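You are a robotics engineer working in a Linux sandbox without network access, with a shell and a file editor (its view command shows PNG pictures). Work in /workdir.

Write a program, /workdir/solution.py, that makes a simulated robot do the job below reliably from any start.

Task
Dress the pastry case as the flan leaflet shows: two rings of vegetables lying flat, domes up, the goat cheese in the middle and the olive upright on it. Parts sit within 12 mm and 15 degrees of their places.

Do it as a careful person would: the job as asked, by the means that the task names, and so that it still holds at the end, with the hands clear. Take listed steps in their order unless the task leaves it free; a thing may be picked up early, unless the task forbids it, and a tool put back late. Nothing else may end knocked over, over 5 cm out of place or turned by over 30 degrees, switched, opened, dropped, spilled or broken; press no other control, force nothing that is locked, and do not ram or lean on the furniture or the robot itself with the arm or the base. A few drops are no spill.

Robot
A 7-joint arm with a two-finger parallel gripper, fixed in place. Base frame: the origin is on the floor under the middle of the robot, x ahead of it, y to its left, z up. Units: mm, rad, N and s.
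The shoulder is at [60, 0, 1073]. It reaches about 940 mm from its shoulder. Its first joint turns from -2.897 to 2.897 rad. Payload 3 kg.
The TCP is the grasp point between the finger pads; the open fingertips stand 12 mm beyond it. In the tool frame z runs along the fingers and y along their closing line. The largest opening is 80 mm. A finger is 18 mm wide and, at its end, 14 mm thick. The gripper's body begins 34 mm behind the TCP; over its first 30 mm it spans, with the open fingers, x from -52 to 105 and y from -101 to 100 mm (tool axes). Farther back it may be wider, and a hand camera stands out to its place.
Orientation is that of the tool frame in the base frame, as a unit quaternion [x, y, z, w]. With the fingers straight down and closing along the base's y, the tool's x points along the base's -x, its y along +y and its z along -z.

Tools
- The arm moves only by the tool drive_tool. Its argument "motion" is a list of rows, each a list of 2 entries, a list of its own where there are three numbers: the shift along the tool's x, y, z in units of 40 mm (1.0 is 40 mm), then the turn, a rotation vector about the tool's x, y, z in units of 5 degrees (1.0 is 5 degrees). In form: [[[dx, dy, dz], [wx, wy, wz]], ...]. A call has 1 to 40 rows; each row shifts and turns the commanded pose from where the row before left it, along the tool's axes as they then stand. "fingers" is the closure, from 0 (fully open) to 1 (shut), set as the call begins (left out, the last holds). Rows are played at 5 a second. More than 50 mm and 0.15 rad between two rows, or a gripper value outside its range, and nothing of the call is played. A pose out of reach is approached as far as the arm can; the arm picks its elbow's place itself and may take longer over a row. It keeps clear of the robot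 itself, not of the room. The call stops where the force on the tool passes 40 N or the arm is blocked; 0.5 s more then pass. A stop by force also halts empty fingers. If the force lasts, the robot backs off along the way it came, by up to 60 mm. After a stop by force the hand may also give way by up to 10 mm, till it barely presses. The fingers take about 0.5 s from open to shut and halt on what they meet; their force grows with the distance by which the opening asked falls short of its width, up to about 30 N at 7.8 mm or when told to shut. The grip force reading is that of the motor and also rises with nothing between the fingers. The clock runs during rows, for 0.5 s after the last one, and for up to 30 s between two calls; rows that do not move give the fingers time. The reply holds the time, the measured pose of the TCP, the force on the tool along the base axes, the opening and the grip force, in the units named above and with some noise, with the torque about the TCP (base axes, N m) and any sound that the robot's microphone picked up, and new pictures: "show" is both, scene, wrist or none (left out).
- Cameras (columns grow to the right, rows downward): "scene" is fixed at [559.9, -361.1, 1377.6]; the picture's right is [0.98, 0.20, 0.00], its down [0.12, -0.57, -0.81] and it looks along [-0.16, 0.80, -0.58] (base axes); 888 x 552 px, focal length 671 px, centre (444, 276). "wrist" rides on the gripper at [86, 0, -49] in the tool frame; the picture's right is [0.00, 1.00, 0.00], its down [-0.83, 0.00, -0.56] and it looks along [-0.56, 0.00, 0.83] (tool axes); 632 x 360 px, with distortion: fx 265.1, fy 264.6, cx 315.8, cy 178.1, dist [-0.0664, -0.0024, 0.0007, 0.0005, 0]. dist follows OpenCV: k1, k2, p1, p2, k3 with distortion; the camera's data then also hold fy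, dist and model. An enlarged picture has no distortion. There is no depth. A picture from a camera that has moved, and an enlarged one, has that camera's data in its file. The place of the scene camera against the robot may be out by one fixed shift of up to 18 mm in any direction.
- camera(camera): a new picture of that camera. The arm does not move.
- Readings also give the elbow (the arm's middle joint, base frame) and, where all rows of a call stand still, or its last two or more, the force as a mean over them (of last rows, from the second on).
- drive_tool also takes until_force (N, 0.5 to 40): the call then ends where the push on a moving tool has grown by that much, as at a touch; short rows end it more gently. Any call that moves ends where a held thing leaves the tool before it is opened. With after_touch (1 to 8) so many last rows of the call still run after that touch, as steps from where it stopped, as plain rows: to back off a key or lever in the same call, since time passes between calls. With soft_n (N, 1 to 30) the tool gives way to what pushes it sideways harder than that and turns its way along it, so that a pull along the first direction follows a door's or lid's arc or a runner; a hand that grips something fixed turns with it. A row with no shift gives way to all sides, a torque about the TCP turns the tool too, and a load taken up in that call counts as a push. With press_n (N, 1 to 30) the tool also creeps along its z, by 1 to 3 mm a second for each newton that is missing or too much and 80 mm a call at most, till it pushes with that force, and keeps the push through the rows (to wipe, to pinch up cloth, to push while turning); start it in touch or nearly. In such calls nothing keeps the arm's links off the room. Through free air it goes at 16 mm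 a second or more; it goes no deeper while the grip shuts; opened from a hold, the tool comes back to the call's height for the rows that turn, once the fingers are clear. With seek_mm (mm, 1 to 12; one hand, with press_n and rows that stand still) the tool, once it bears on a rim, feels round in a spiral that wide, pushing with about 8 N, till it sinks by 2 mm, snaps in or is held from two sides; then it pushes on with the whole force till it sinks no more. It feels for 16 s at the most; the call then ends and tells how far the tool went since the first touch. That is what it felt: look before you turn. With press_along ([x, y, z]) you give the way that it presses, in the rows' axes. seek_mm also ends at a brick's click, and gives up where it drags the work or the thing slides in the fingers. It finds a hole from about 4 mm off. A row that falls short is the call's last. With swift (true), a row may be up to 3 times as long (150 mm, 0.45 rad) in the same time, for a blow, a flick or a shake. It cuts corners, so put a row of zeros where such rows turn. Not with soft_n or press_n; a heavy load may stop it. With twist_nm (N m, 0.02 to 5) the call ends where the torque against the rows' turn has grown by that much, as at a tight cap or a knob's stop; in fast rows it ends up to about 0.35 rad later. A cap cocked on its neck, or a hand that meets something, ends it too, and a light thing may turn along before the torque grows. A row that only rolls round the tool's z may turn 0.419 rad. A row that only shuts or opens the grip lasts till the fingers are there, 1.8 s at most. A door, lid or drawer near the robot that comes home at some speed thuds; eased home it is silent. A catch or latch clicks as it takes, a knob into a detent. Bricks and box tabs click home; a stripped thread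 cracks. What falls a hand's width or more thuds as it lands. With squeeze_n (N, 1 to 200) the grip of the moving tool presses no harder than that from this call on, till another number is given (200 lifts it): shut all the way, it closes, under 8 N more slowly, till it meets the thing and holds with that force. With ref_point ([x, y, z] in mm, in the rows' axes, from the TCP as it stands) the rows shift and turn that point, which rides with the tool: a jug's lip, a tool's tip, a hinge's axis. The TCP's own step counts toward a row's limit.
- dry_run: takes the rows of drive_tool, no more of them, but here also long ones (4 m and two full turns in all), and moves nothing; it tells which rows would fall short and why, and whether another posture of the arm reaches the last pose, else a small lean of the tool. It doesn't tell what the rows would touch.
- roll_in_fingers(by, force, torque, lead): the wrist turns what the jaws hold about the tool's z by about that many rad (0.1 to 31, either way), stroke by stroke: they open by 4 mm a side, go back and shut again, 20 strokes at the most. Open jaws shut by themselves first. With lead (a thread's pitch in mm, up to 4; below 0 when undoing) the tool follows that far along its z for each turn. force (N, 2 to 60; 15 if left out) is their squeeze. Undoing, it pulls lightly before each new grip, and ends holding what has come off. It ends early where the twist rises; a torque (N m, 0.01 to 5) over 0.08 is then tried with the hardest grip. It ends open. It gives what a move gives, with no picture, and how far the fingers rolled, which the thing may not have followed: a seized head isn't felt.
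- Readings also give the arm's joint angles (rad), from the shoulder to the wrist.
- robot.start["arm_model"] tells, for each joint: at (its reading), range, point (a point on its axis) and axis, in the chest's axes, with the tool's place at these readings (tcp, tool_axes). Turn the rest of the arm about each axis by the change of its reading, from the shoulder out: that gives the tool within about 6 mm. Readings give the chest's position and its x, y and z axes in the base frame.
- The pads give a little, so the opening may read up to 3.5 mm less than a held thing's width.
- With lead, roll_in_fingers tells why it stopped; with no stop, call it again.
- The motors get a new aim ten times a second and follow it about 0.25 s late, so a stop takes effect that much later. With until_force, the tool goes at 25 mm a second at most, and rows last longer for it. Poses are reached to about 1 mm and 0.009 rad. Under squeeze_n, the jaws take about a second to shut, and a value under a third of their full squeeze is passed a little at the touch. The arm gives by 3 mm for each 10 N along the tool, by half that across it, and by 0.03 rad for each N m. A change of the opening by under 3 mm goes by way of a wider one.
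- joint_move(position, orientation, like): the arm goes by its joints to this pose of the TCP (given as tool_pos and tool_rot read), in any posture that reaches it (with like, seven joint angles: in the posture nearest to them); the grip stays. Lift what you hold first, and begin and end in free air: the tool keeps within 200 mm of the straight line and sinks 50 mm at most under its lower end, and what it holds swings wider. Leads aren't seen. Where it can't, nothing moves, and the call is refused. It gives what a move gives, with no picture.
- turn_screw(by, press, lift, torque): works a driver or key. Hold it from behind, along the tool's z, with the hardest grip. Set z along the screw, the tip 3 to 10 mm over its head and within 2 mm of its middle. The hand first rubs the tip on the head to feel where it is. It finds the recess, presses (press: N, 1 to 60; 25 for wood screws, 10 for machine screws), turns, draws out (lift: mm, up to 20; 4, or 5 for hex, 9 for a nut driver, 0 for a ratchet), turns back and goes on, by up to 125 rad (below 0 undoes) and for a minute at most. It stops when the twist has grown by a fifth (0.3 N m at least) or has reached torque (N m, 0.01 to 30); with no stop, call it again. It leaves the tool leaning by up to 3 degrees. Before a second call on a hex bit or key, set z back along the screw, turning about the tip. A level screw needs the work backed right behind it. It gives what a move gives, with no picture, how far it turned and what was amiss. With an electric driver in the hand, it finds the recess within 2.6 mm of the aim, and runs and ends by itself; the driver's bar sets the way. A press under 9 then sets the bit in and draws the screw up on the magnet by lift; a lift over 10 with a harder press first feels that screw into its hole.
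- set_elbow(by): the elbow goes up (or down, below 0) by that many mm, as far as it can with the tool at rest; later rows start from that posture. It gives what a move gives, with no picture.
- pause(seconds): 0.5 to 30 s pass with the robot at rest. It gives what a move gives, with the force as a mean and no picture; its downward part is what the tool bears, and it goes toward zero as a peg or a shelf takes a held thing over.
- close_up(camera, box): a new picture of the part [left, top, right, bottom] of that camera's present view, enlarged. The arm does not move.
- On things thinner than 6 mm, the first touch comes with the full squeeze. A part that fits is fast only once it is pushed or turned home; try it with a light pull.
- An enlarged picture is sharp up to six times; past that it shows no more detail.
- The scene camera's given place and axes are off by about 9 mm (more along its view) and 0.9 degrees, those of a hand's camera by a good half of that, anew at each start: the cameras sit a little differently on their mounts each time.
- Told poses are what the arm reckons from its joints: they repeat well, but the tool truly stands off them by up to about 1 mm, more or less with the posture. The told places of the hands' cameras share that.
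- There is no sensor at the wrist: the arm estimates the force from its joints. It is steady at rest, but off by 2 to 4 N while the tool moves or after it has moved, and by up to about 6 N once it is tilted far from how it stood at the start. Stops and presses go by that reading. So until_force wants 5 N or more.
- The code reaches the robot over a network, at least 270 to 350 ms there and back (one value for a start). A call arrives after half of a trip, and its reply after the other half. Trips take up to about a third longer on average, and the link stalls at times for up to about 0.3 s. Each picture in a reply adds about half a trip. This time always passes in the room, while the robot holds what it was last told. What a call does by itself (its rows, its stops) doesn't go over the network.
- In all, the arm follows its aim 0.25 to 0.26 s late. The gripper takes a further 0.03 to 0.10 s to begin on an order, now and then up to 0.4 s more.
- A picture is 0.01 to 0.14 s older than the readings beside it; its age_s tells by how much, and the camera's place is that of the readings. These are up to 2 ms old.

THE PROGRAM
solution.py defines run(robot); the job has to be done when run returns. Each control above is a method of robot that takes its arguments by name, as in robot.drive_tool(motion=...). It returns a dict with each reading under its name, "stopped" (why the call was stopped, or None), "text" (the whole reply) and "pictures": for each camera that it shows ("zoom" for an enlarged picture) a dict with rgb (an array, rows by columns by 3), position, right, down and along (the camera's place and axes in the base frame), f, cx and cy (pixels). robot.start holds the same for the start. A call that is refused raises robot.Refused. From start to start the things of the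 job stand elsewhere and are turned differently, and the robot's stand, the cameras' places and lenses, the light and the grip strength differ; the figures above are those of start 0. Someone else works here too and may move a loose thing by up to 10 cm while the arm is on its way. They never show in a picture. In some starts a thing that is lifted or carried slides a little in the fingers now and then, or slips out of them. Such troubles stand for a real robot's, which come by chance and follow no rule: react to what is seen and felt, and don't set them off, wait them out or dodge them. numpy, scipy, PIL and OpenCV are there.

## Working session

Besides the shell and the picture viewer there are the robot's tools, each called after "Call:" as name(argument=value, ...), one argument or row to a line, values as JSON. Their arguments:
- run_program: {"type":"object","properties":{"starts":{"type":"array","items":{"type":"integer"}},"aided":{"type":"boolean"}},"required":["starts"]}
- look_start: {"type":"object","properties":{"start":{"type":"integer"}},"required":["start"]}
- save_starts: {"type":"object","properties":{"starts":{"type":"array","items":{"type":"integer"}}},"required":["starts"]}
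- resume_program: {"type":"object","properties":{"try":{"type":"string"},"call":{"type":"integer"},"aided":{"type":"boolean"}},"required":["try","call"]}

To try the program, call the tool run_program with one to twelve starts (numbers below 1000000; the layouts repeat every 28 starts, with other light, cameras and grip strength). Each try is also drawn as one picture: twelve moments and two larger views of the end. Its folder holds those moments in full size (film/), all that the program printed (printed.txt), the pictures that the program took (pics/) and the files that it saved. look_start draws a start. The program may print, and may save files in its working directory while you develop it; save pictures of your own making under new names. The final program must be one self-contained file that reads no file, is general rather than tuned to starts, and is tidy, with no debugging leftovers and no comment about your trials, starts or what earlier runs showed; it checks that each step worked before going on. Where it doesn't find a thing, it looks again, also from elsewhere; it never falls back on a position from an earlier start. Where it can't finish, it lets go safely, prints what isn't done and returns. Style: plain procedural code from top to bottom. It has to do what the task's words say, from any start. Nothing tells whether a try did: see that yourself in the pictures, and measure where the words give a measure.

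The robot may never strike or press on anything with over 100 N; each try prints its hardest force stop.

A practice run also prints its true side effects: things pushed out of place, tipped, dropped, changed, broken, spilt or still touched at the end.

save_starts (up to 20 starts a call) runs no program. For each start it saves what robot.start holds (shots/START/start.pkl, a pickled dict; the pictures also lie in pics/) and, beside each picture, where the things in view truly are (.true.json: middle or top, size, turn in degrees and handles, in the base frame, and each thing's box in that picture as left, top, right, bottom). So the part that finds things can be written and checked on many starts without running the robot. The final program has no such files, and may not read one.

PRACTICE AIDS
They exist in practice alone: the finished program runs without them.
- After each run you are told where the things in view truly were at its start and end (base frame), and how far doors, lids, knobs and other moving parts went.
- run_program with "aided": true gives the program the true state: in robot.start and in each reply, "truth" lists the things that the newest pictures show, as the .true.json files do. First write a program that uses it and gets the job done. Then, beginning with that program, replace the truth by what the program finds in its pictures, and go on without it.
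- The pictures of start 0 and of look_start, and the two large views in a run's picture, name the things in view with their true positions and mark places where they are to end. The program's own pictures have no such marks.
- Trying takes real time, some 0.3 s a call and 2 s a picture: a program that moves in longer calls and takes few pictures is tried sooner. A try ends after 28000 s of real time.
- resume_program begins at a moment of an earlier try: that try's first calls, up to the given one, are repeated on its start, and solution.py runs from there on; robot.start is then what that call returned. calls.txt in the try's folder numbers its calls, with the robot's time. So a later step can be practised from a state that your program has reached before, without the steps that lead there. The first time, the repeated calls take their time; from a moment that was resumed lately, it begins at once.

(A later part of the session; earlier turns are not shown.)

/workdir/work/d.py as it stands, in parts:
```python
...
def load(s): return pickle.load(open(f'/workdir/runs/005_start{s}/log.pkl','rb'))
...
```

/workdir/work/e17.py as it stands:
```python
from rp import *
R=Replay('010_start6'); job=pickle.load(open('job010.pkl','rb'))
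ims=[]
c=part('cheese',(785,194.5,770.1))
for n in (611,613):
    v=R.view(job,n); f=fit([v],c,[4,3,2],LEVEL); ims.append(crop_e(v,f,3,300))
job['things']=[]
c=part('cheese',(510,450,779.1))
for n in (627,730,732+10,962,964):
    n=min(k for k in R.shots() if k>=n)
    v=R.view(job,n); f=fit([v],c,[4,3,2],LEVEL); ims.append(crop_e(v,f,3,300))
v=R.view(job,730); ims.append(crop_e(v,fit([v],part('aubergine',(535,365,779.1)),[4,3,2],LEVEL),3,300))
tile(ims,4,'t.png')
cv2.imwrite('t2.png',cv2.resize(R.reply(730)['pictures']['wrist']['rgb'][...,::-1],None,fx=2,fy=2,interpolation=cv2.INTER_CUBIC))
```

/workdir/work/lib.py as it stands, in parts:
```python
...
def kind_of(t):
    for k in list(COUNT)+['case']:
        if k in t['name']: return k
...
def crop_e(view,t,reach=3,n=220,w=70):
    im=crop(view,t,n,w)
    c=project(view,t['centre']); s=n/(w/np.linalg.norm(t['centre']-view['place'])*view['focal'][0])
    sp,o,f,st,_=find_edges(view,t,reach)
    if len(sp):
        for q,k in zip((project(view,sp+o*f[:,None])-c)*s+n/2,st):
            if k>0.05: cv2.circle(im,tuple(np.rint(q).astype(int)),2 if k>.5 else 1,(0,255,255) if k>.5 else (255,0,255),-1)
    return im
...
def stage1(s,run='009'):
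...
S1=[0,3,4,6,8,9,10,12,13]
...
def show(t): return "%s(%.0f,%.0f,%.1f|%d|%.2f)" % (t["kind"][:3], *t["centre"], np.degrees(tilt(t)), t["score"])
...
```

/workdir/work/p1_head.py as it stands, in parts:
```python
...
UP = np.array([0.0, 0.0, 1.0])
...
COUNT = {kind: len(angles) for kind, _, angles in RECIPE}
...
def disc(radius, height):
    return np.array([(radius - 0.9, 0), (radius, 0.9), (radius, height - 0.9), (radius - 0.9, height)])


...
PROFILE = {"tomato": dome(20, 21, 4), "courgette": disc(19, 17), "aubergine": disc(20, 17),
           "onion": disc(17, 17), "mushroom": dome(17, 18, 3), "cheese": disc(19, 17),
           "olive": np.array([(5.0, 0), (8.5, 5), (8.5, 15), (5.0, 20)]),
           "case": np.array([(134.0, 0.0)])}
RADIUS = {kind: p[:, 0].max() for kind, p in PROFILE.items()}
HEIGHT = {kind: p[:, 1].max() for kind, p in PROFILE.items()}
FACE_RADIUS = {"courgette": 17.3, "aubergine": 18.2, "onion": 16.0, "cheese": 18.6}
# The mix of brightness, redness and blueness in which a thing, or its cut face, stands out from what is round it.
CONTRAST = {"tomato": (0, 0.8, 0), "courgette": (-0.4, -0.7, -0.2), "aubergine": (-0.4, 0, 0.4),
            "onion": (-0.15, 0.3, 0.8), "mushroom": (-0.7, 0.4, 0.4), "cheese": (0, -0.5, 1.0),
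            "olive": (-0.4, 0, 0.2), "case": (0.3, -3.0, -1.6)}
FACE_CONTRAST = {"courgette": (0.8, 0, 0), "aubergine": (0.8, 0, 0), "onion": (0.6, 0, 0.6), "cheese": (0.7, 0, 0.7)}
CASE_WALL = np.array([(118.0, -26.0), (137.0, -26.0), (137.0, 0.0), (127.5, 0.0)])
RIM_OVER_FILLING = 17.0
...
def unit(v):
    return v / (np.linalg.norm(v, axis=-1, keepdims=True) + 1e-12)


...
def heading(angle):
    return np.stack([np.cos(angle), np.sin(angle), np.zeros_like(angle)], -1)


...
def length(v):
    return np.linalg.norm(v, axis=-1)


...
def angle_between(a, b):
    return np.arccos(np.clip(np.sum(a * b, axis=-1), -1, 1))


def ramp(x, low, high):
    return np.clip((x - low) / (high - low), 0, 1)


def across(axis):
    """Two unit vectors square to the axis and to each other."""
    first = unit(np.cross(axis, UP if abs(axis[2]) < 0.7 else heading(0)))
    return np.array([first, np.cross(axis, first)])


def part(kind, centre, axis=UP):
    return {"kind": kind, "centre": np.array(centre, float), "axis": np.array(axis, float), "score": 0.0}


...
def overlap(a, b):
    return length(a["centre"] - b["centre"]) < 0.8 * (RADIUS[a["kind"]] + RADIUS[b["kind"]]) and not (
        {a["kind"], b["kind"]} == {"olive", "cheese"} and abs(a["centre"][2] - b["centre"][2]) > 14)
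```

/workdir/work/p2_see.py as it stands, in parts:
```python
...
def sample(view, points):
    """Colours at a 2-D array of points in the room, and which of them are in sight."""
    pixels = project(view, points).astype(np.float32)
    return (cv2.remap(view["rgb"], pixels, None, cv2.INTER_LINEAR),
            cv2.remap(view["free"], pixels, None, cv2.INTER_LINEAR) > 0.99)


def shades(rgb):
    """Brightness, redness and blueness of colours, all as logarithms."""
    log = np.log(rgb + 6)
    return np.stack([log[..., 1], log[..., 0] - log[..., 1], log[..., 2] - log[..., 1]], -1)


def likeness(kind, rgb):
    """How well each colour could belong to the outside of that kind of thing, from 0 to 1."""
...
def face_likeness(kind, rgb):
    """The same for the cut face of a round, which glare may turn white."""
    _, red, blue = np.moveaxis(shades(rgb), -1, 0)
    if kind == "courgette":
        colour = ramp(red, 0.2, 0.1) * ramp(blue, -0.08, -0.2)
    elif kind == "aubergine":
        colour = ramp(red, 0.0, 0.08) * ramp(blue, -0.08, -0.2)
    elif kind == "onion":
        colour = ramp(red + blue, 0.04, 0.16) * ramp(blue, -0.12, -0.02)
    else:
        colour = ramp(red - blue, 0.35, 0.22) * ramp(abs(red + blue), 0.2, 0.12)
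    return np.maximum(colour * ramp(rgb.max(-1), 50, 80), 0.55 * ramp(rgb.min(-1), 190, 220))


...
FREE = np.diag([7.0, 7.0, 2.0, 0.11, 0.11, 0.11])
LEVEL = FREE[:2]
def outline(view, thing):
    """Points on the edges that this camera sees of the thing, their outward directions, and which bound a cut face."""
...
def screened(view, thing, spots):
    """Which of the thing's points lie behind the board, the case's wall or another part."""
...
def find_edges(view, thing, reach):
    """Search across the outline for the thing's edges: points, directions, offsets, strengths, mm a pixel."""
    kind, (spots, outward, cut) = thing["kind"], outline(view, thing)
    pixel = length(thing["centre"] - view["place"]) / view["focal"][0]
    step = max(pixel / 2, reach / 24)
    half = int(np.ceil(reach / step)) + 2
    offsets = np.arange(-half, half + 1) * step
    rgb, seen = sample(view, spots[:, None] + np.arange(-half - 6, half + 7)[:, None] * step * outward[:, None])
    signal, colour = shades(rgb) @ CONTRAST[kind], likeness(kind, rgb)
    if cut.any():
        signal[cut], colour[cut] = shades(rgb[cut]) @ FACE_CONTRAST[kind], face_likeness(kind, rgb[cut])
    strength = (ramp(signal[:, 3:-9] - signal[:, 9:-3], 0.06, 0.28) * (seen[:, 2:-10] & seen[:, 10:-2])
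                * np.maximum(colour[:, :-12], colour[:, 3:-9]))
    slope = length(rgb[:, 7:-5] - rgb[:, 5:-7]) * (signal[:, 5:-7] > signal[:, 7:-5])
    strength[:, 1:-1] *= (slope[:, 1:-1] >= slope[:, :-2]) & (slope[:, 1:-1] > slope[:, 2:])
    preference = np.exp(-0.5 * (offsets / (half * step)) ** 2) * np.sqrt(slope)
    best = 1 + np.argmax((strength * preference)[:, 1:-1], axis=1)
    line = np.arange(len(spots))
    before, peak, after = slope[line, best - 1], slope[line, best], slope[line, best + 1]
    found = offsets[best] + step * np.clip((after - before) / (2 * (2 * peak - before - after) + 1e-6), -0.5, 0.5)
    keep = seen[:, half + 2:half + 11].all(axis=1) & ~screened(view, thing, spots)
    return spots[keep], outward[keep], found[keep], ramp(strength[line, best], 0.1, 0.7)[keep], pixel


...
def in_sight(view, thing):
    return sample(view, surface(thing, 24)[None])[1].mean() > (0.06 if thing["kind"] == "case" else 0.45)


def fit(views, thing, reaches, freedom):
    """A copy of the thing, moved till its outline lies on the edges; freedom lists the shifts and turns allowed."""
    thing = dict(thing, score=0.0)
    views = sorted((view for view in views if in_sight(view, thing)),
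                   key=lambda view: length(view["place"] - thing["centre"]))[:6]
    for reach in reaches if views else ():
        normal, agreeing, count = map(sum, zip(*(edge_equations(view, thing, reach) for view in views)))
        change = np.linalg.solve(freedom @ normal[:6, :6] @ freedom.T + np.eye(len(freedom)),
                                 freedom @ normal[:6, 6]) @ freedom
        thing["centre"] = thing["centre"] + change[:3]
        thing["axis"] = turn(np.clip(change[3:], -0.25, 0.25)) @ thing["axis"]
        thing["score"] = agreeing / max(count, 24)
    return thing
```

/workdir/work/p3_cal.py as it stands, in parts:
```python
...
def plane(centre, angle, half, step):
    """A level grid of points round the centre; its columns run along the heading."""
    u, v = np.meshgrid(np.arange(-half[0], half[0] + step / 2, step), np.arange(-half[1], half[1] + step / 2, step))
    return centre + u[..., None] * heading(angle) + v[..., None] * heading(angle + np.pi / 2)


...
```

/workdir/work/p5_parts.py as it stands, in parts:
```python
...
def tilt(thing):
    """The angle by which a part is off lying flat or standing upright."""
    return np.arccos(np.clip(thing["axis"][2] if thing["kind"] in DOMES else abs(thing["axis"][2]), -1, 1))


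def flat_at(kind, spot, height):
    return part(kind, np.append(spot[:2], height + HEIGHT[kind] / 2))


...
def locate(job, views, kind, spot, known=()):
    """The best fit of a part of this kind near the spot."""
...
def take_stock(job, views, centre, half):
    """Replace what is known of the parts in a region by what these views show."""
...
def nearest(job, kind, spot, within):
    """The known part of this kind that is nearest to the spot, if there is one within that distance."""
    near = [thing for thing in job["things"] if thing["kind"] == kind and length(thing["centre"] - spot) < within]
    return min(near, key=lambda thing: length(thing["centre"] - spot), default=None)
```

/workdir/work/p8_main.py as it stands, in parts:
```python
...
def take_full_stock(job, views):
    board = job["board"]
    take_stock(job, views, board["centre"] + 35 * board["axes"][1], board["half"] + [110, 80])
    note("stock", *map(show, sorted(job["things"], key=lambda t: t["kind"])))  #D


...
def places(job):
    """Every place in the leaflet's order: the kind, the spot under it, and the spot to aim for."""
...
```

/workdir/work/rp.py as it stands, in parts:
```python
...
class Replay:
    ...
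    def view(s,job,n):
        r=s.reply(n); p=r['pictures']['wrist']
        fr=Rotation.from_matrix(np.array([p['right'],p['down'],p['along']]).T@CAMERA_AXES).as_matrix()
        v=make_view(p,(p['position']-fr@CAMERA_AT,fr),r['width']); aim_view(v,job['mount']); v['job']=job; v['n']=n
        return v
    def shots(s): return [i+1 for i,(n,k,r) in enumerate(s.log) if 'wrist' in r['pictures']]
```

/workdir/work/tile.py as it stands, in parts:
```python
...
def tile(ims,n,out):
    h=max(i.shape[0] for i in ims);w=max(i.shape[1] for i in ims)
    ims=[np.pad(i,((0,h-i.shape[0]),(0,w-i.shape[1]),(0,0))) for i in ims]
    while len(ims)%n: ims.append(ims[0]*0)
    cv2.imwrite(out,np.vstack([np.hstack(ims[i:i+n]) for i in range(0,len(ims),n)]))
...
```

View /workdir/work/t.png

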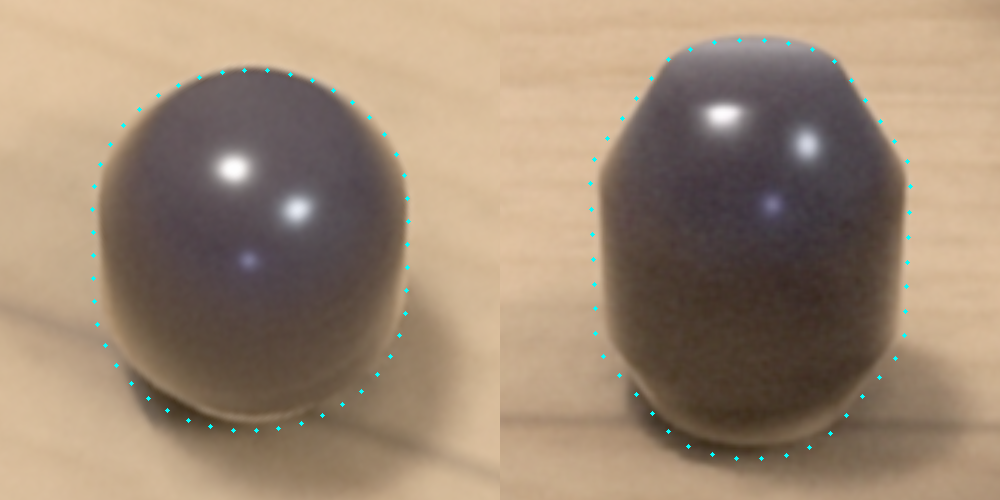

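View /workdir/work/t2.png

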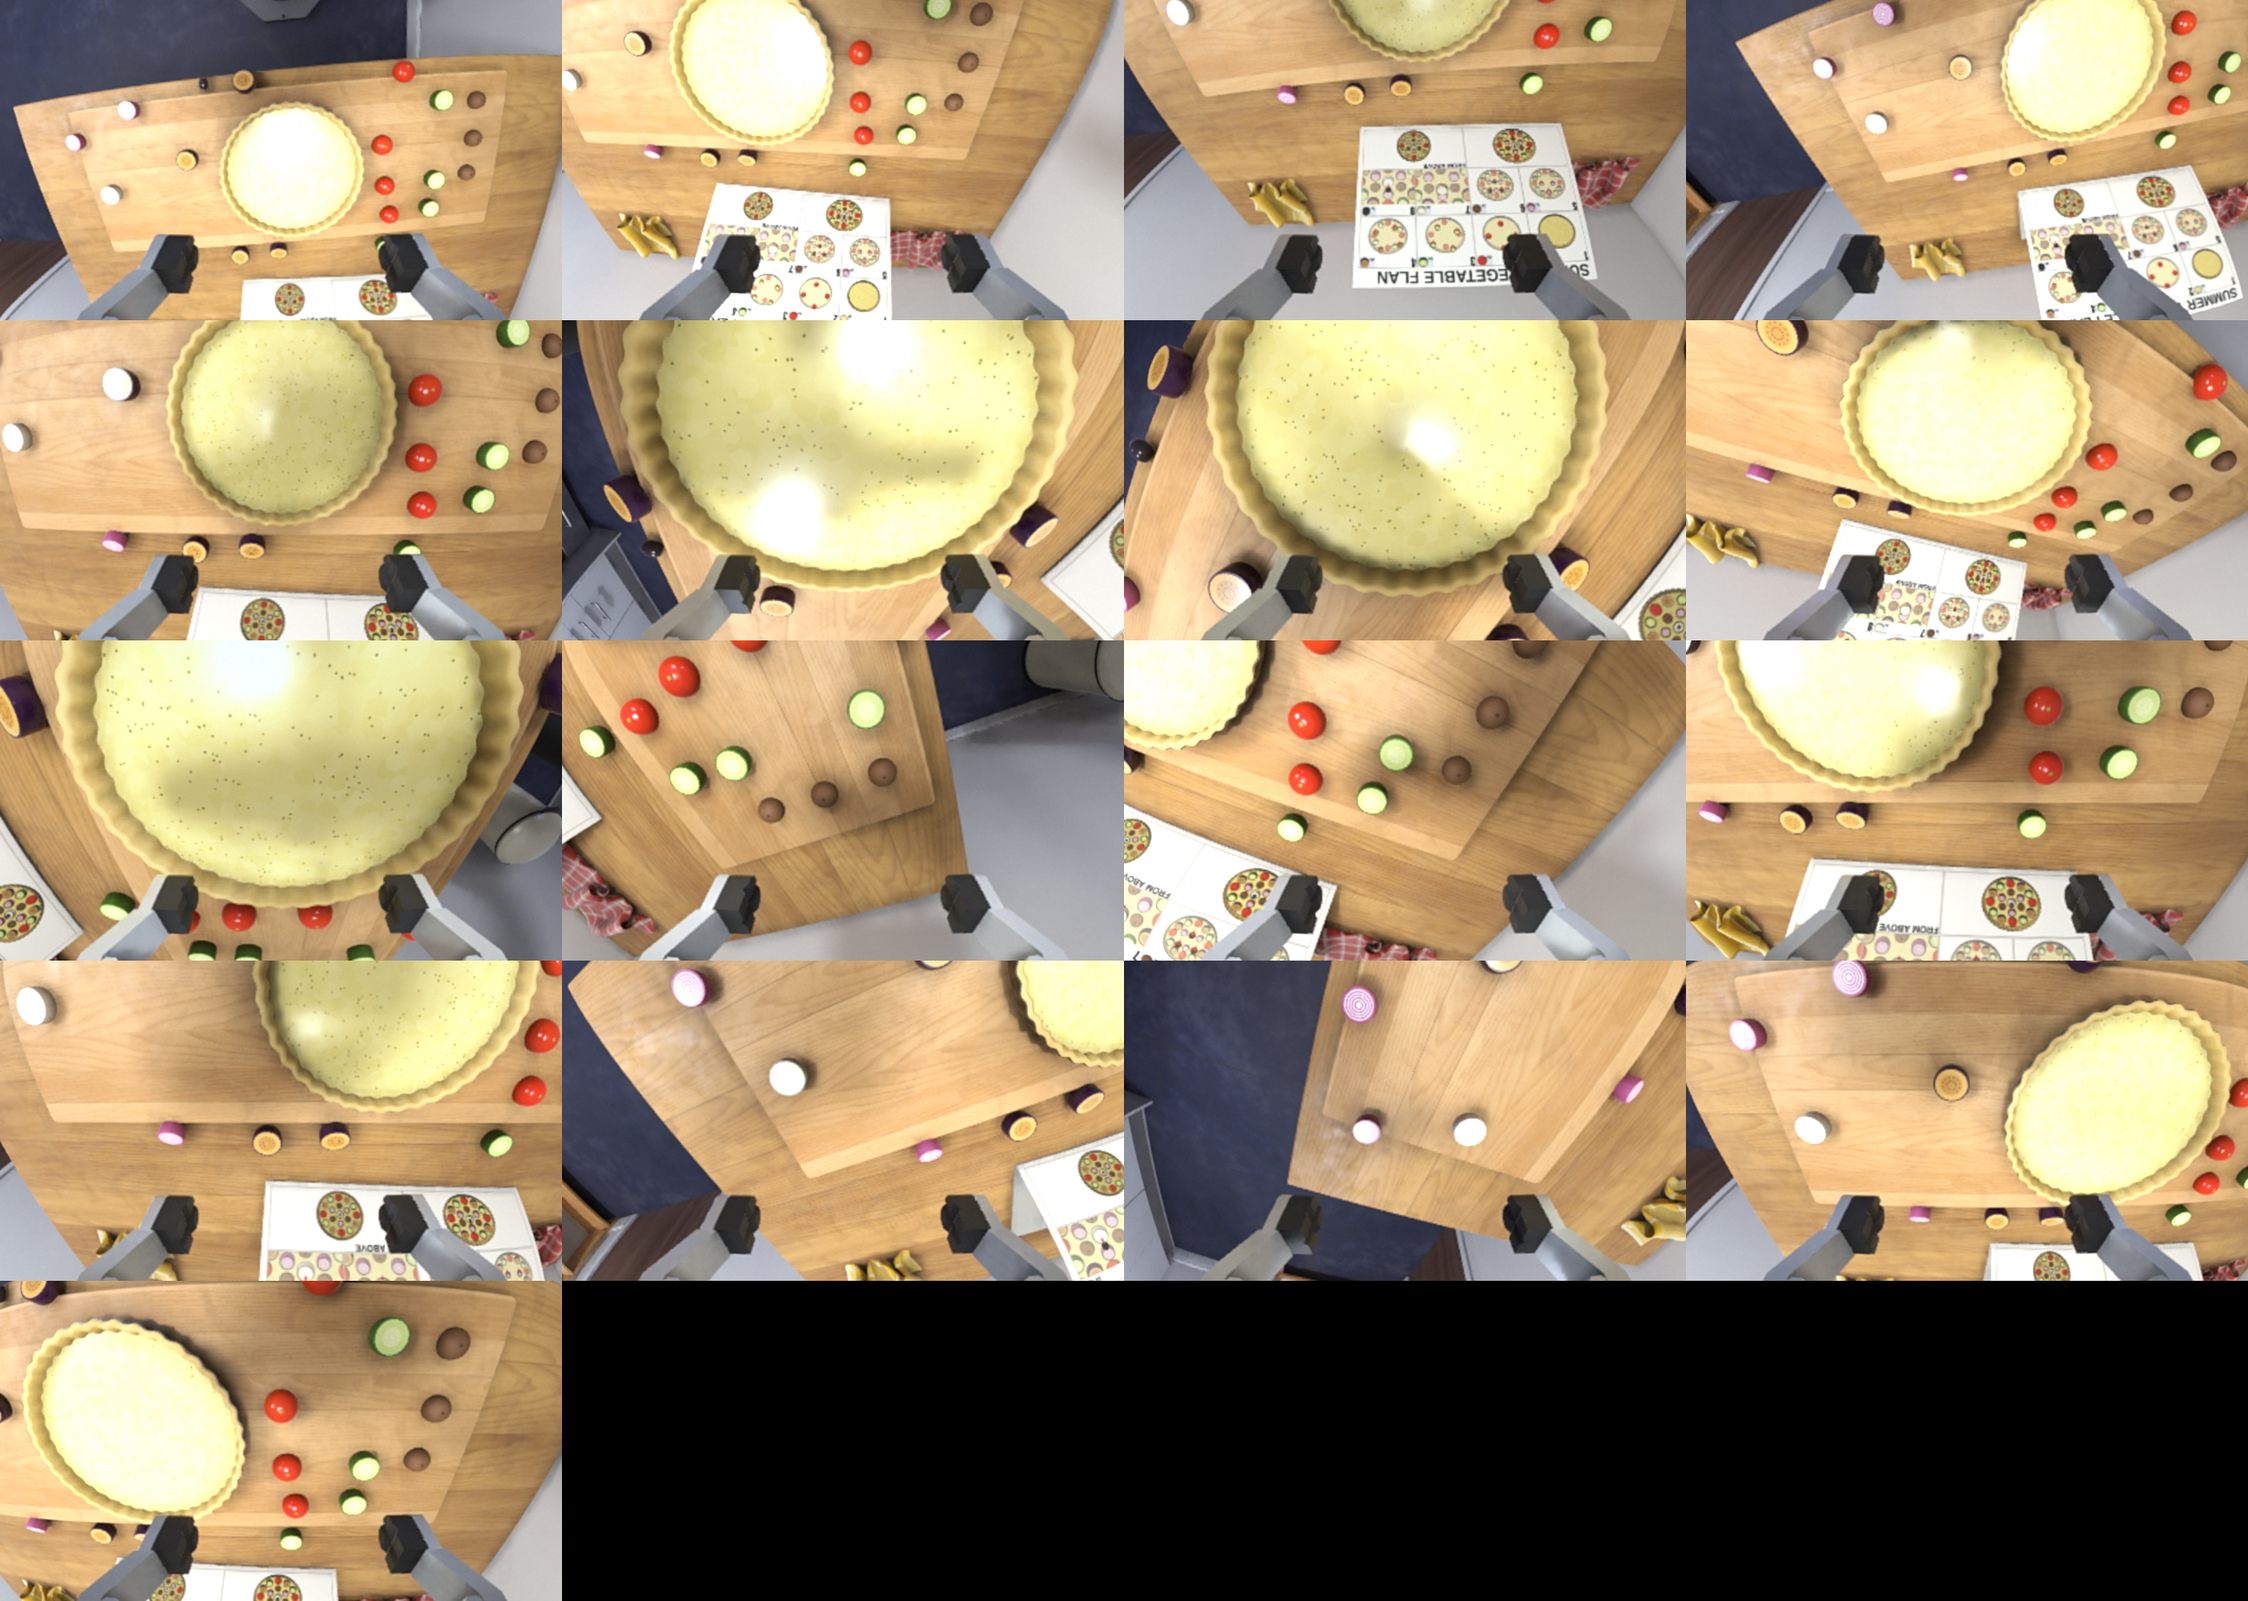

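```bash
cd /workdir/work && sed -i "s/,fr),r\['width'\]); aim_view/,fr),next(x[2]['width'] for x in s.log[n-1::-1] if 'width' in x[2])); aim_view/" rp.py && rm -f t.png t2.png && python e17.py && ls t.png t2.png
```

```text
t.png
t2.png
```

View /workdir/work/t.png

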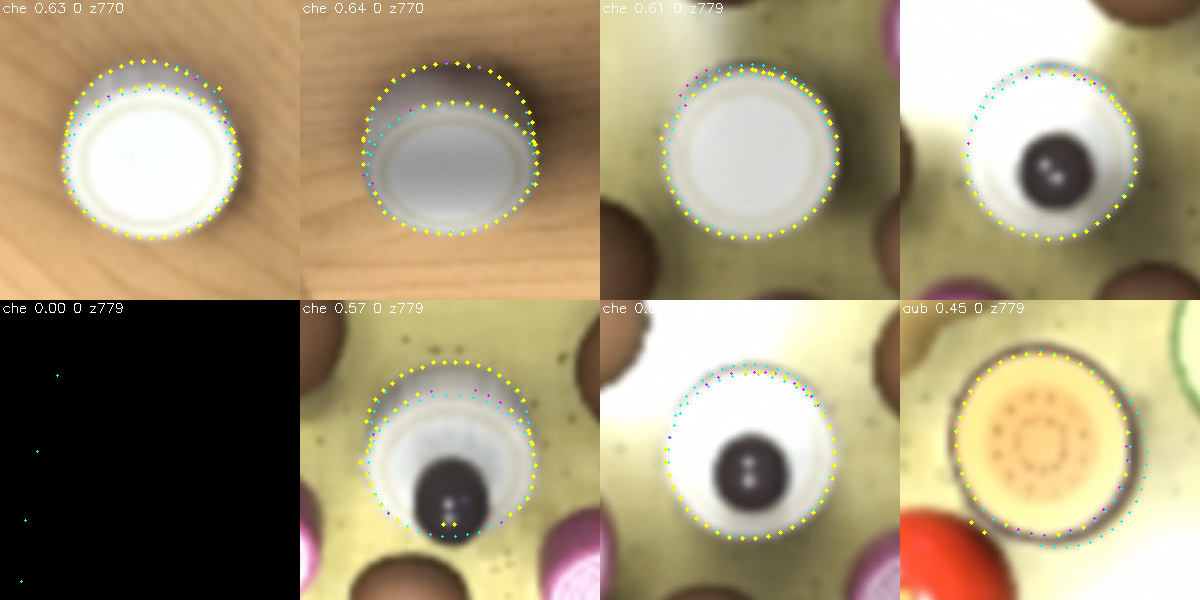

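View /workdir/work/t2.png

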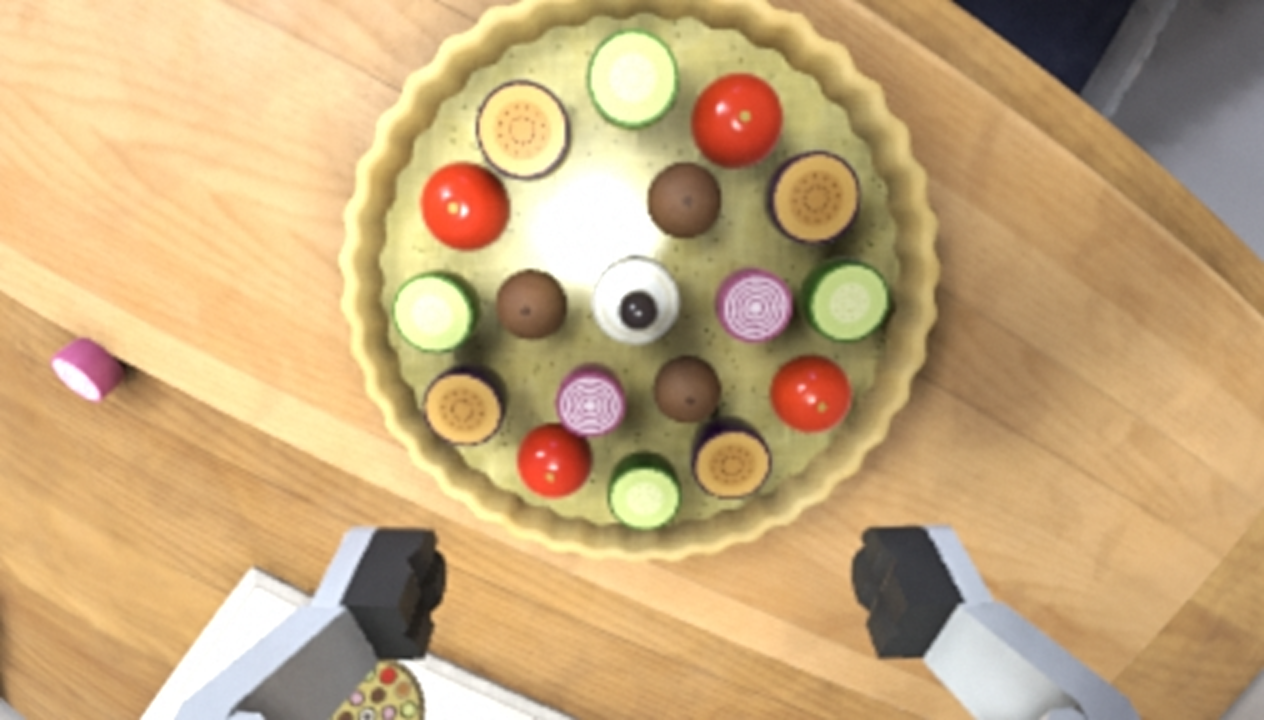

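```bash
cd /workdir/work && cp -r /workdir/work /tmp/work_bak_010 && python - <<'EOF'
def sub(f,a,b):
    s=open(f).read(); assert s.count(a)==1,(f,a,s.count(a)); open(f,'w').write(s.replace(a,b))
sub('p1_head.py','"cheese": disc(19, 17)','"cheese": disc(20, 17)')
sub('p1_head.py','FACE_RADIUS = {"courgette": 17.3, "aubergine": 18.2, "onion": 16.0, "cheese": 18.6}\n',
 '''FACE_RADIUS = {"courgette": 17.3, "aubergine": 18.2, "onion": 16.0}
# Sheen makes a thing look smaller than it is, by this much all round.
SHEEN = {"tomato": 0.45, "courgette": 0.35, "aubergine": 0.45, "onion": 0.65, "olive": 0.7}
''')
sub('p1_head.py',', "cheese": (0.7, 0, 0.7)}','}')
sub('p1_head.py','abs(a["centre"][2] - b["centre"][2]) > 14','abs(a["centre"][2] - b["centre"][2]) > 10')
sub('p1_head.py','''    first = unit(np.cross(axis, UP if abs(axis[2]) < 0.7 else heading(0)))
    return np.array([first, np.cross(axis, first)])''','''    x, y, z = axis * (1 if axis[2] >= 0 else -1)
    return np.array([[1 - x * x / (1 + z), -x * y / (1 + z), -x], [-x * y / (1 + z), 1 - y * y / (1 + z), -y]])''')
sub('p2_see.py','''    elif kind == "onion":
        colour = ramp(red + blue, 0.04, 0.16) * ramp(blue, -0.12, -0.02)
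    else:
        colour = ramp(red - blue, 0.35, 0.22) * ramp(abs(red + blue), 0.2, 0.12)
''','''    else:
        colour = ramp(red + blue, 0.04, 0.16) * ramp(blue, -0.12, -0.02)
''')
sub('p2_see.py','''    pixel = length(thing["centre"] - view["place"]) / view["focal"][0]
''','''    spots = spots - SHEEN.get(kind, 0.0) * outward
    pixel = length(thing["centre"] - view["place"]) / view["focal"][0]
''')
sub('p2_see.py','''    for reach in reaches if views else ():
''','''    moved = np.zeros(len(freedom))
    for reach in reaches if views else ():
''')
sub('p2_see.py','''        change = np.linalg.solve(freedom @ normal[:6, :6] @ freedom.T + np.eye(len(freedom)),
                                 freedom @ normal[:6, 6]) @ freedom
''','''        step = np.linalg.solve(freedom @ normal[:6, :6] @ freedom.T + np.eye(len(freedom)),
                               freedom @ normal[:6, 6] - moved)
        moved, change = moved + step, step @ freedom
''')
EOF
cat > e18.py <<'EOF'
from rp import *
import sys
res={}
for s in S1:
    job,vs,T=stage1(s); job['things']=pickle.load(open(f'things{s}.pkl','rb'))
    c=[t for t in job['things'] if t['kind']=='cheese'][0]
    print(s,show(c),end=' ')
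    g=c['centre'][2]-8.5
    for r,h in ((19,17),(19.5,17),(20,17),(20.5,17),(20,15),(20,19),(19.5,19)):
        PROFILE['cheese']=disc(r,h); RADIUS['cheese']=r; HEIGHT['cheese']=h
        f=fit(vs,dict(c,centre=np.append(c['centre'][:2],g+h/2)),[4,3,2,2],LEVEL if tilt(c)<.01 else FREE); print('%.2f'%f['score'],end=' ')
    print()
EOF
python e18.py
```

```text
0 che(814,322,768.7|32|0.65) 0.84 0.88 0.86 0.81 0.88 0.78 0.81 
3 che(746,349,759.0|0|0.64) 0.66 0.70 0.68 0.61 0.65 0.54 0.60 
4 che(791,375,758.4|0|0.61) 0.62 0.63 0.61 0.54 0.62 0.48 0.55 
6 che(785,195,770.2|0|0.54) 0.52 0.56 0.57 0.52 0.50 0.52 0.57 
8 che(629,316,770.4|0|0.62) 0.58 0.59 0.55 0.49 0.57 0.50 0.54 
9 che(558,281,770.6|0|0.60) 0.62 0.63 0.58 0.48 0.59 0.40 0.47 
10 che(615,526,766.1|25|0.68) 0.77 0.81 0.77 0.71 0.79 0.72 0.78 
12 che(517,295,770.9|0|0.58) 0.59 0.60 0.56 0.49 0.52 0.40 0.47 
13 che(567,295,768.5|2|0.64) 0.57 0.58 0.56 0.50 0.57 0.53 0.57 
```

```bash
cd /workdir/work && sed -i 's/"onion": 0.65, "olive": 0.7}/"onion": 0.65, "cheese": 0.5, "olive": 0.7}/' p1_head.py && cat > e18.py <<'EOF'
from rp import *
ims=[]
for s in (6,8,12,13):
    job,vs,T=stage1(s); job['things']=pickle.load(open(f'things{s}.pkl','rb'))
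    c=[t for t in job['things'] if t['kind']=='cheese'][0]
    print(s,show(c),end=' ')
    for con in ((0,-.5,1),(0,-.8,1.6),(0.3,-.8,1.4),(0,-1.5,1.5),(0.6,-.5,1),(0,-1.2,2.4)):
        CONTRAST['cheese']=con
        f=fit(vs,c,[4,3,2,2],LEVEL if tilt(c)<.01 else FREE); print('%.2f'%f['score'],end=' ')
    print(); CONTRAST['cheese']=(0,-.8,1.6)
    for v in sorted([v for v in vs if in_sight(v,c)],key=lambda v:length(v['place']-c['centre']))[:6]: ims.append(crop_e(v,fit([v],f,[2],LEVEL),2,170))
tile(ims,6,'t.png')
EOF
python e18.py
```

```text
6 che(785,195,770.2|0|0.54) 0.55 0.68 0.57 0.69 0.52 0.76 
8 che(629,316,770.4|0|0.62) 0.59 0.71 0.58 0.73 0.51 0.80 
12 che(517,295,770.9|0|0.58) 0.60 0.67 0.61 0.68 0.58 0.75 
13 che(567,295,768.5|2|0.64) 0.58 0.65 0.59 0.66 0.56 0.73 
```

View /workdir/work/t.png

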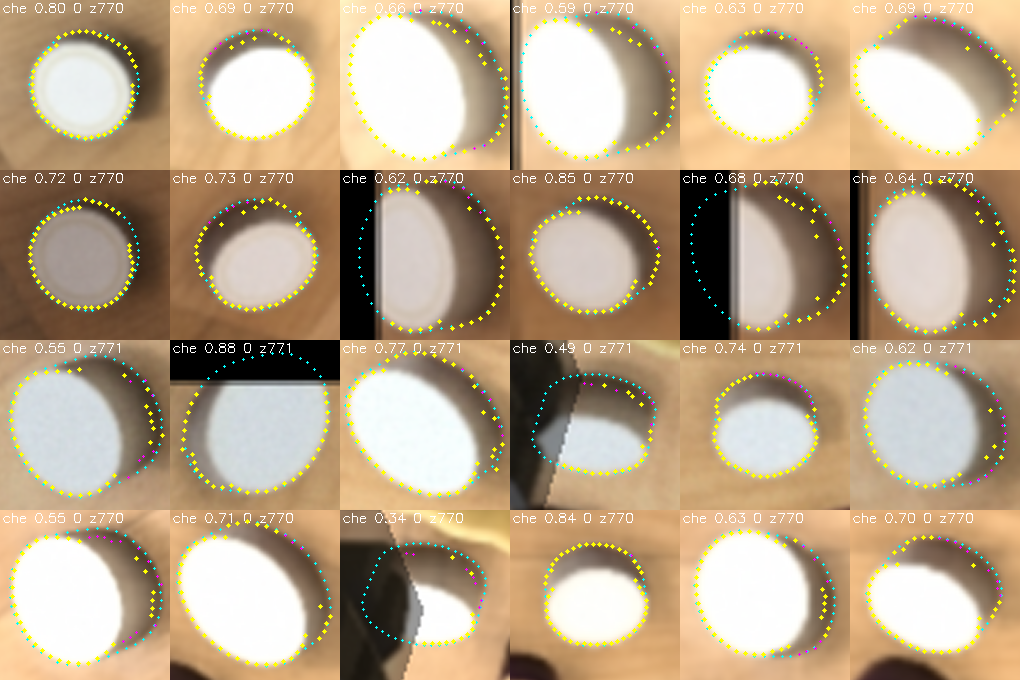

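```bash
cd /workdir/work && cat > sub.py <<'EOF'
def sub(f,a,b):
    s=open(f).read(); assert s.count(a)==1,(f,a,s.count(a)); open(f,'w').write(s.replace(a,b))
def between(f,a,b,new):
    s=open(f).read(); i=s.index(a); j=s.index(b,i) if b else len(s); open(f,'w').write(s[:i]+new+s[j:])
EOF
python - <<'EOF'
from sub import *
sub('p1_head.py','"onion": 16.0}','"onion": 16.0, "cheese": 19.7}')
sub('p1_head.py','"cheese": 0.5, "olive": 0.7}','"cheese": 0.3, "olive": 0.7}')
sub('p1_head.py','"cheese": (0, -0.5, 1.0)','"cheese": (0, -1.0, 2.0)')
sub('p1_head.py','"onion": (0.6, 0, 0.6)}','"onion": (0.6, 0, 0.6),\n                 "cheese": (0.7, -0.5, 1.2)}')
sub('p2_see.py','''    else:
        colour = ramp(red + blue, 0.04, 0.16) * ramp(blue, -0.12, -0.02)
''','''    elif kind == "onion":
        colour = ramp(red + blue, 0.04, 0.16) * ramp(blue, -0.12, -0.02)
    else:
        colour = ramp(red - blue, 0.35, 0.22) * ramp(abs(red + blue), 0.2, 0.12)
''')
EOF
cat > e19.py <<'EOF'
# full stock on the nine recorded surveys against truth
from rp import *
import sys
for s in S1[int(sys.argv[1])::2]:
    job,vs,T=stage1(s); t0=time.process_time()
    take_full_stock(job,[v for v in vs if v['tag']!='high'][-9:])
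    pickle.dump(job['things'],open(f'things{s}.pkl','wb'))
    err=[]
    for t in T:
        k=kind_of(t)
        if k in(None,'case'): continue
        n=nearest(job,k,np.array(t['centre']),15); err.append(99 if n is None else length(n['centre']-t['centre']))
    print(s,len(job['things']),'cpu %.0f'%(time.process_time()-t0),'err max %.1f mean %.1f'%(max(err),np.mean(err)),' '.join('%s %.2f-%.2f'%(k[:3],min(x),max(x)) for k in COUNT for x in [[t['score'] for t in job['things'] if t['kind']==k] or [0]]), [int(np.degrees(tilt(t))) for t in job['things'] if tilt(t)>.01])
EOF
python e19.py 0 > o1.txt & python e19.py 1 > o2.txt; wait; cat o1.txt o2.txt
```

```text
0 20 cpu 10 err max 2.8 mean 2.2 tom 0.90-0.97 cou 0.92-0.95 aub 0.84-0.91 oni 0.82-0.86 mus 0.91-0.98 che 0.71-0.71 oli 0.82-0.82 [29, 31, 3, 31]
4 20 cpu 10 err max 1.6 mean 1.3 tom 0.93-0.97 cou 0.83-0.90 aub 0.77-0.81 oni 0.84-0.90 mus 0.95-0.97 che 0.73-0.73 oli 0.81-0.81 [34]
8 20 cpu 13 err max 1.6 mean 0.9 tom 0.89-0.94 cou 0.90-0.95 aub 0.82-0.96 oni 0.82-0.88 mus 0.79-0.96 che 0.81-0.81 oli 0.85-0.85 [25, 25, 17, 25]
10 20 cpu 9 err max 2.1 mean 1.6 tom 0.92-0.97 cou 0.87-0.95 aub 0.84-0.89 oni 0.84-0.87 mus 0.93-0.98 che 0.76-0.76 oli 0.84-0.84 [19, 29, 24]
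13 20 cpu 12 err max 1.8 mean 1.1 tom 0.87-0.97 cou 0.93-0.94 aub 0.81-0.90 oni 0.86-0.87 mus 0.95-0.99 che 0.76-0.76 oli 0.91-0.91 [35]
3 20 cpu 13 err max 2.2 mean 1.6 tom 0.89-0.99 cou 0.90-0.91 aub 0.73-0.86 oni 0.84-0.89 mus 0.95-0.97 che 0.81-0.81 oli 0.79-0.79 [25, 30, 21]
6 20 cpu 11 err max 1.4 mean 0.7 tom 0.93-0.97 cou 0.91-0.93 aub 0.80-0.87 oni 0.76-0.76 mus 0.94-0.97 che 0.78-0.78 oli 0.94-0.94 [89, 26, 21, 17, 24]
9 20 cpu 12 err max 1.9 mean 1.3 tom 0.93-0.98 cou 0.81-0.90 aub 0.78-0.85 oni 0.85-0.89 mus 0.97-0.98 che 0.80-0.80 oli 0.93-0.93 [18, 24]
12 20 cpu 11 err max 2.5 mean 1.7 tom 0.88-0.97 cou 0.90-0.93 aub 0.80-0.91 oni 0.83-0.86 mus 0.77-0.98 che 0.78-0.78 oli 0.94-0.94 [22, 23]
```

```bash
cd /workdir/work && cat > e20.py <<'EOF'
# single-view fits of the parts in the case, run 010
from rp import *
import re,sys
R=Replay('010_start6'); job=pickle.load(open('job010.pkl','rb'))
L=open(R.dir+'/out.txt').read().split('\n')
checks=[int(l[1:l.index(']')]) for l in L if '] in case' in l]
job['things']=[]
vs=[R.view(job,n) for n in R.shots()[-3:]]
take_stock(job,vs,job['case']['centre'],(135,135)); final=job['things']
print(*map(show,final))
order=[nearest(job,k,f+HEIGHT[k]/2*UP,15) for k,f,_ in places(job)]
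downs=[int(l[1:l.index(']')]) for l in L if '] down' in l]
ok=[t for t in order if t]
st={}
for n in checks[int(sys.argv[1]):44:2]:
    v=R.view(job,n); placed=ok[:sum(d<n for d in downs)]; job['things']=placed
    if n>620 and n<730: continue
    for t in placed:
        if not in_sight(v,t): continue
        q=fit([v],t,[5,3,2],LEVEL); f=locate(job,[v],t['kind'],t['centre'],[t]); fr=fit([v],q,[6,4,3,2.5,2,2],FREE)
        st.setdefault(t['kind'],[]).append((q['score'],f['score'],np.degrees(tilt(f)),length(f['centre']-t['centre']),np.degrees(tilt(fr)),fr['score']-q['score']))
for k,a in st.items():
    a=np.array(a); print(k,len(a),'quick',np.percentile(a[:,0],[0,10,50]),'nonflat',(a[:,2]>1).sum(),'maxtilt %.0f'%a[:,2].max(),'shift',np.percentile(a[:,3],[50,100]),'free tilt',np.percentile(a[:,4],[50,90,100]),'gain',np.percentile(a[:,5],[50,100]))
EOF
python e20.py 0 > o1.txt & python e20.py 1 > o2.txt; wait; cat o1.txt; tail -n +2 o2.txt
```

```text
mus(477,412,779.6|0|0.96) tom(441,521,781.1|0|0.92) tom(573,386,781.1|0|0.91) cou(536,546,779.1|0|0.91) mus(500,501,779.6|0|0.87) tom(576,519,781.1|0|0.84) tom(446,386,781.1|0|0.83) cou(418,476,779.1|0|0.80) cou(601,427,779.1|0|0.79) mus(560,438,779.6|0|0.79) oni(460,466,779.1|0|0.75) aub(489,540,779.1|0|0.73) oni(546,490,779.1|0|0.72) che(511,448,779.1|0|0.65) aub(606,474,779.1|0|0.64) oli(510,451,793.8|3|0.63)
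tomato 70 quick [0.88 0.92 0.97] nonflat 0 maxtilt 0 shift [0.89 2.13] free tilt [2.47 3.91 5.01] gain [0.   0.02]
courgette 47 quick [0.39 0.68 0.86] nonflat 2 maxtilt 5 shift [0.73 2.56] free tilt [2.77 4.47 5.21] gain [0.03 0.08]
aubergine 29 quick [0.03 0.36 0.69] nonflat 0 maxtilt 0 shift [0.7  6.58] free tilt [3.15 4.83 5.55] gain [0.03 0.05]
onion 26 quick [0.   0.   0.82] nonflat 1 maxtilt 6 shift [0.51 4.59] free tilt [2.61 4.02 5.69] gain [0.01 0.06]
mushroom 33 quick [0.   0.   0.84] nonflat 0 maxtilt 0 shift [0.2 1.2] free tilt [0.4  2.06 3.1 ] gain [0.   0.02]
cheese 8 quick [0.   0.   0.57] nonflat 0 maxtilt 0 shift [0.25 0.57] free tilt [1.12 4.96 6.41] gain [0.   0.06]
olive 7 quick [0.   0.   0.96] nonflat 0 maxtilt 0 shift [ 4.02 13.2 ] free tilt [3.94 5.05 5.45] gain [-0.    0.01]
tomato 68 quick [0.89 0.91 0.97] nonflat 0 maxtilt 0 shift [0.8  2.24] free tilt [2.46 3.78 7.28] gain [0.   0.03]
courgette 46 quick [0.34 0.72 0.84] nonflat 3 maxtilt 6 shift [0.87 2.47] free tilt [2.87 4.31 5.62] gain [0.03 0.09]
aubergine 28 quick [0.04 0.31 0.7 ] nonflat 1 maxtilt 4 shift [0.69 7.67] free tilt [3.24 4.78 5.46] gain [0.02 0.07]
onion 25 quick [0.   0.   0.79] nonflat 1 maxtilt 8 shift [0.6  4.82] free tilt [2.41 5.   7.99] gain [0.02 0.12]
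mushroom 32 quick [0.  0.  0.8] nonflat 0 maxtilt 0 shift [0.28 0.67] free tilt [0.23 1.3  2.26] gain [0.   0.02]
cheese 7 quick [0.   0.   0.65] nonflat 1 maxtilt 7 shift [0.43 0.56] free tilt [2.98 6.43 6.77] gain [0.03 0.09]
olive 6 quick [0.   0.48 0.97] nonflat 0 maxtilt 0 shift [ 3.99 13.2 ] free tilt [3.87 5.4  5.59] gain [0.   0.02]
```

```bash
cd /workdir/work && cat > e21.py <<'EOF'
from rp import *
R=Replay('010_start6'); job=pickle.load(open('job010.pkl','rb'))
job['things']=[]
ns=R.shots()[-3:]+[n for n in R.shots() if 730<n<750]
vs=[R.view(job,n) for n in ns]
Z=np.diag([7.,7,7,0,0,0])[:3]
o=fit(vs,part('olive',(510,451,796)),[5,4,3,2,2],Z); job['things']=[o]
c=fit(vs,part('cheese',(510,451,779)),[5,4,3,2,2],Z); print(show(o),show(c))
for k,p in (('tomato',(441,521,781)),('courgette',(536,546,779)),('mushroom',(477,412,779.6)),('onion',(460,466,779)),('aubergine',(489,540,779))):
    print(show(fit(vs,part(k,p),[5,4,3,2,2],Z)))
ims=[crop_e(v,o,2,170,45) for v in vs if in_sight(v,o)][:6]+[crop_e(v,c,2,170) for v in vs if in_sight(v,c)][:6]
for p in ((535,365,779.1),(423,427,779.1)):
    a=fit(vs,part('aubergine',p),[5,3,2],LEVEL); print(show(a))
    ims+=[crop_e(v,fit([v],a,[2],LEVEL),2,170) for v in vs if in_sight(v,a)][:6]
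tile(ims,6,'t.png')
EOF
python e21.py
```

```text
oli(510,450,796.5|0|0.89) che(511,448,778.3|0|0.70)
tom(441,521,781.2|0|0.92)
cou(536,546,779.3|0|0.89)
mus(477,412,780.6|0|0.92)
oni(460,466,778.9|0|0.75)
aub(489,540,779.1|0|0.68)
aub(535,365,779.1|0|0.52)
aub(424,427,779.1|0|0.70)
```

View /workdir/work/t.png

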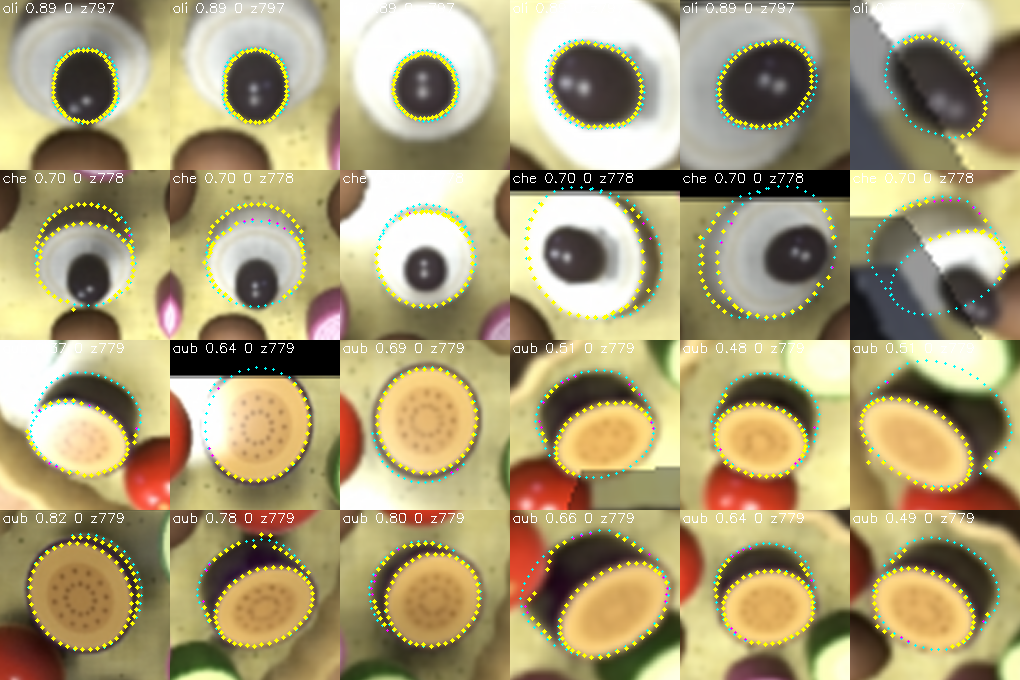

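```bash
cd /workdir/work && cat > e22.py <<'EOF'
from rp import *
R=Replay('010_start6'); job=pickle.load(open('job010.pkl','rb'))
job['things']=[]
ns=R.shots()[-3:]+[n for n in R.shots() if 730<n<750]
vs=[R.view(job,n) for n in ns]
P={'aubergine':[(535,365),(423,427),(489,540),(606,474)],'courgette':[(536,546),(418,476),(601,427),(485,359)],'onion':[(460,466),(546,490)],'mushroom':[(477,412),(500,501),(560,438)]}
for k,ps in P.items():
    for p in ps:
        t=fit(vs,flat_at(k,np.array(p),770.6),[5,3,2],LEVEL); cols=[]
        for v in vs:
            if not in_sight(v,t): continue
            sp,o,cut=outline(v,t); ok=~cut&~screened(v,t,sp)
            if np.degrees(angle_between(unit(v['place']-t['centre']),UP))<25: continue
            rgb,seen=sample(v,(sp-2.2*o)[ok][None]); cols.append(rgb[seen])
        c=np.vstack(cols); sh=shades(c)
        print(k[:3],'%.2f'%t['score'],'red',np.percentile(sh[:,1],[10,50,90]),'blue',np.percentile(sh[:,2],[10,50,90]),'peak',np.percentile(c.max(1),[10,50,90]).round(),'like %.2f'%likeness(k,c).mean())
g=plane(job['case']['centre']-17*UP,0,(120,120),4.0)
for v in vs[:3]:
    rgb,seen=sample(v,g); c=rgb[seen&(likeness('case',rgb)>.5)]; sh=shades(c); print('fill red',np.percentile(sh[:,1],[10,50,90]),'blue',np.percentile(sh[:,2],[10,50,90]),'peak',np.percentile(c.max(1),[2,10,50,90]).round())
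EOF
python e22.py
```

```text
aub 0.52 red [-0.01  0.08  0.16] blue [-0.49 -0.37 -0.21] peak [ 58.  98. 193.] like 0.02
aub 0.70 red [0.08 0.12 0.24] blue [-0.43 -0.32 -0.12] peak [ 53.  87. 133.] like 0.16
aub 0.68 red [0.08 0.12 0.26] blue [-0.42 -0.31 -0.16] peak [ 51.  84. 136.] like 0.14
aub 0.63 red [0.06 0.09 0.19] blue [-0.48 -0.4  -0.18] peak [ 52.  87. 129.] like 0.09
cou 0.89 red [-0.16 -0.06  0.01] blue [-0.72 -0.61 -0.42] peak [ 58.  86. 152.] like 0.89
cou 0.80 red [-0.19 -0.07  0.17] blue [-0.71 -0.61 -0.44] peak [ 64.  85. 206.] like 0.82
cou 0.84 red [-0.15 -0.03  0.1 ] blue [-0.73 -0.6  -0.47] peak [ 68.  92. 152.] like 0.84
cou 0.76 red [-0.14 -0.03  0.04] blue [-0.72 -0.57 -0.44] peak [ 58.  91. 150.] like 0.88
oni 0.75 red [0.03 0.32 0.44] blue [-0.38 -0.13  0.13] peak [ 96. 118. 213.] like 0.48
oni 0.72 red [0.2  0.33 0.44] blue [-0.35 -0.11  0.17] peak [ 84. 115. 172.] like 0.46
mus 0.87 red [0.19 0.28 0.34] blue [-0.5  -0.34 -0.25] peak [ 58.  90. 150.] like 0.70
mus 0.89 red [0.19 0.28 0.34] blue [-0.51 -0.35 -0.28] peak [ 53.  95. 159.] like 0.70
mus 0.86 red [0.12 0.27 0.3 ] blue [-0.53 -0.36 -0.24] peak [ 61. 108. 158.] like 0.58
fill red [-0.    0.05  0.19] blue [-0.51 -0.38 -0.19] peak [ 72. 110. 188. 252.]
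fill red [-0.04  0.05  0.18] blue [-0.53 -0.4  -0.29] peak [ 79. 123. 201. 255.]
fill red [-0.03  0.05  0.17] blue [-0.5  -0.39 -0.25] peak [ 86. 121. 194. 253.]
```

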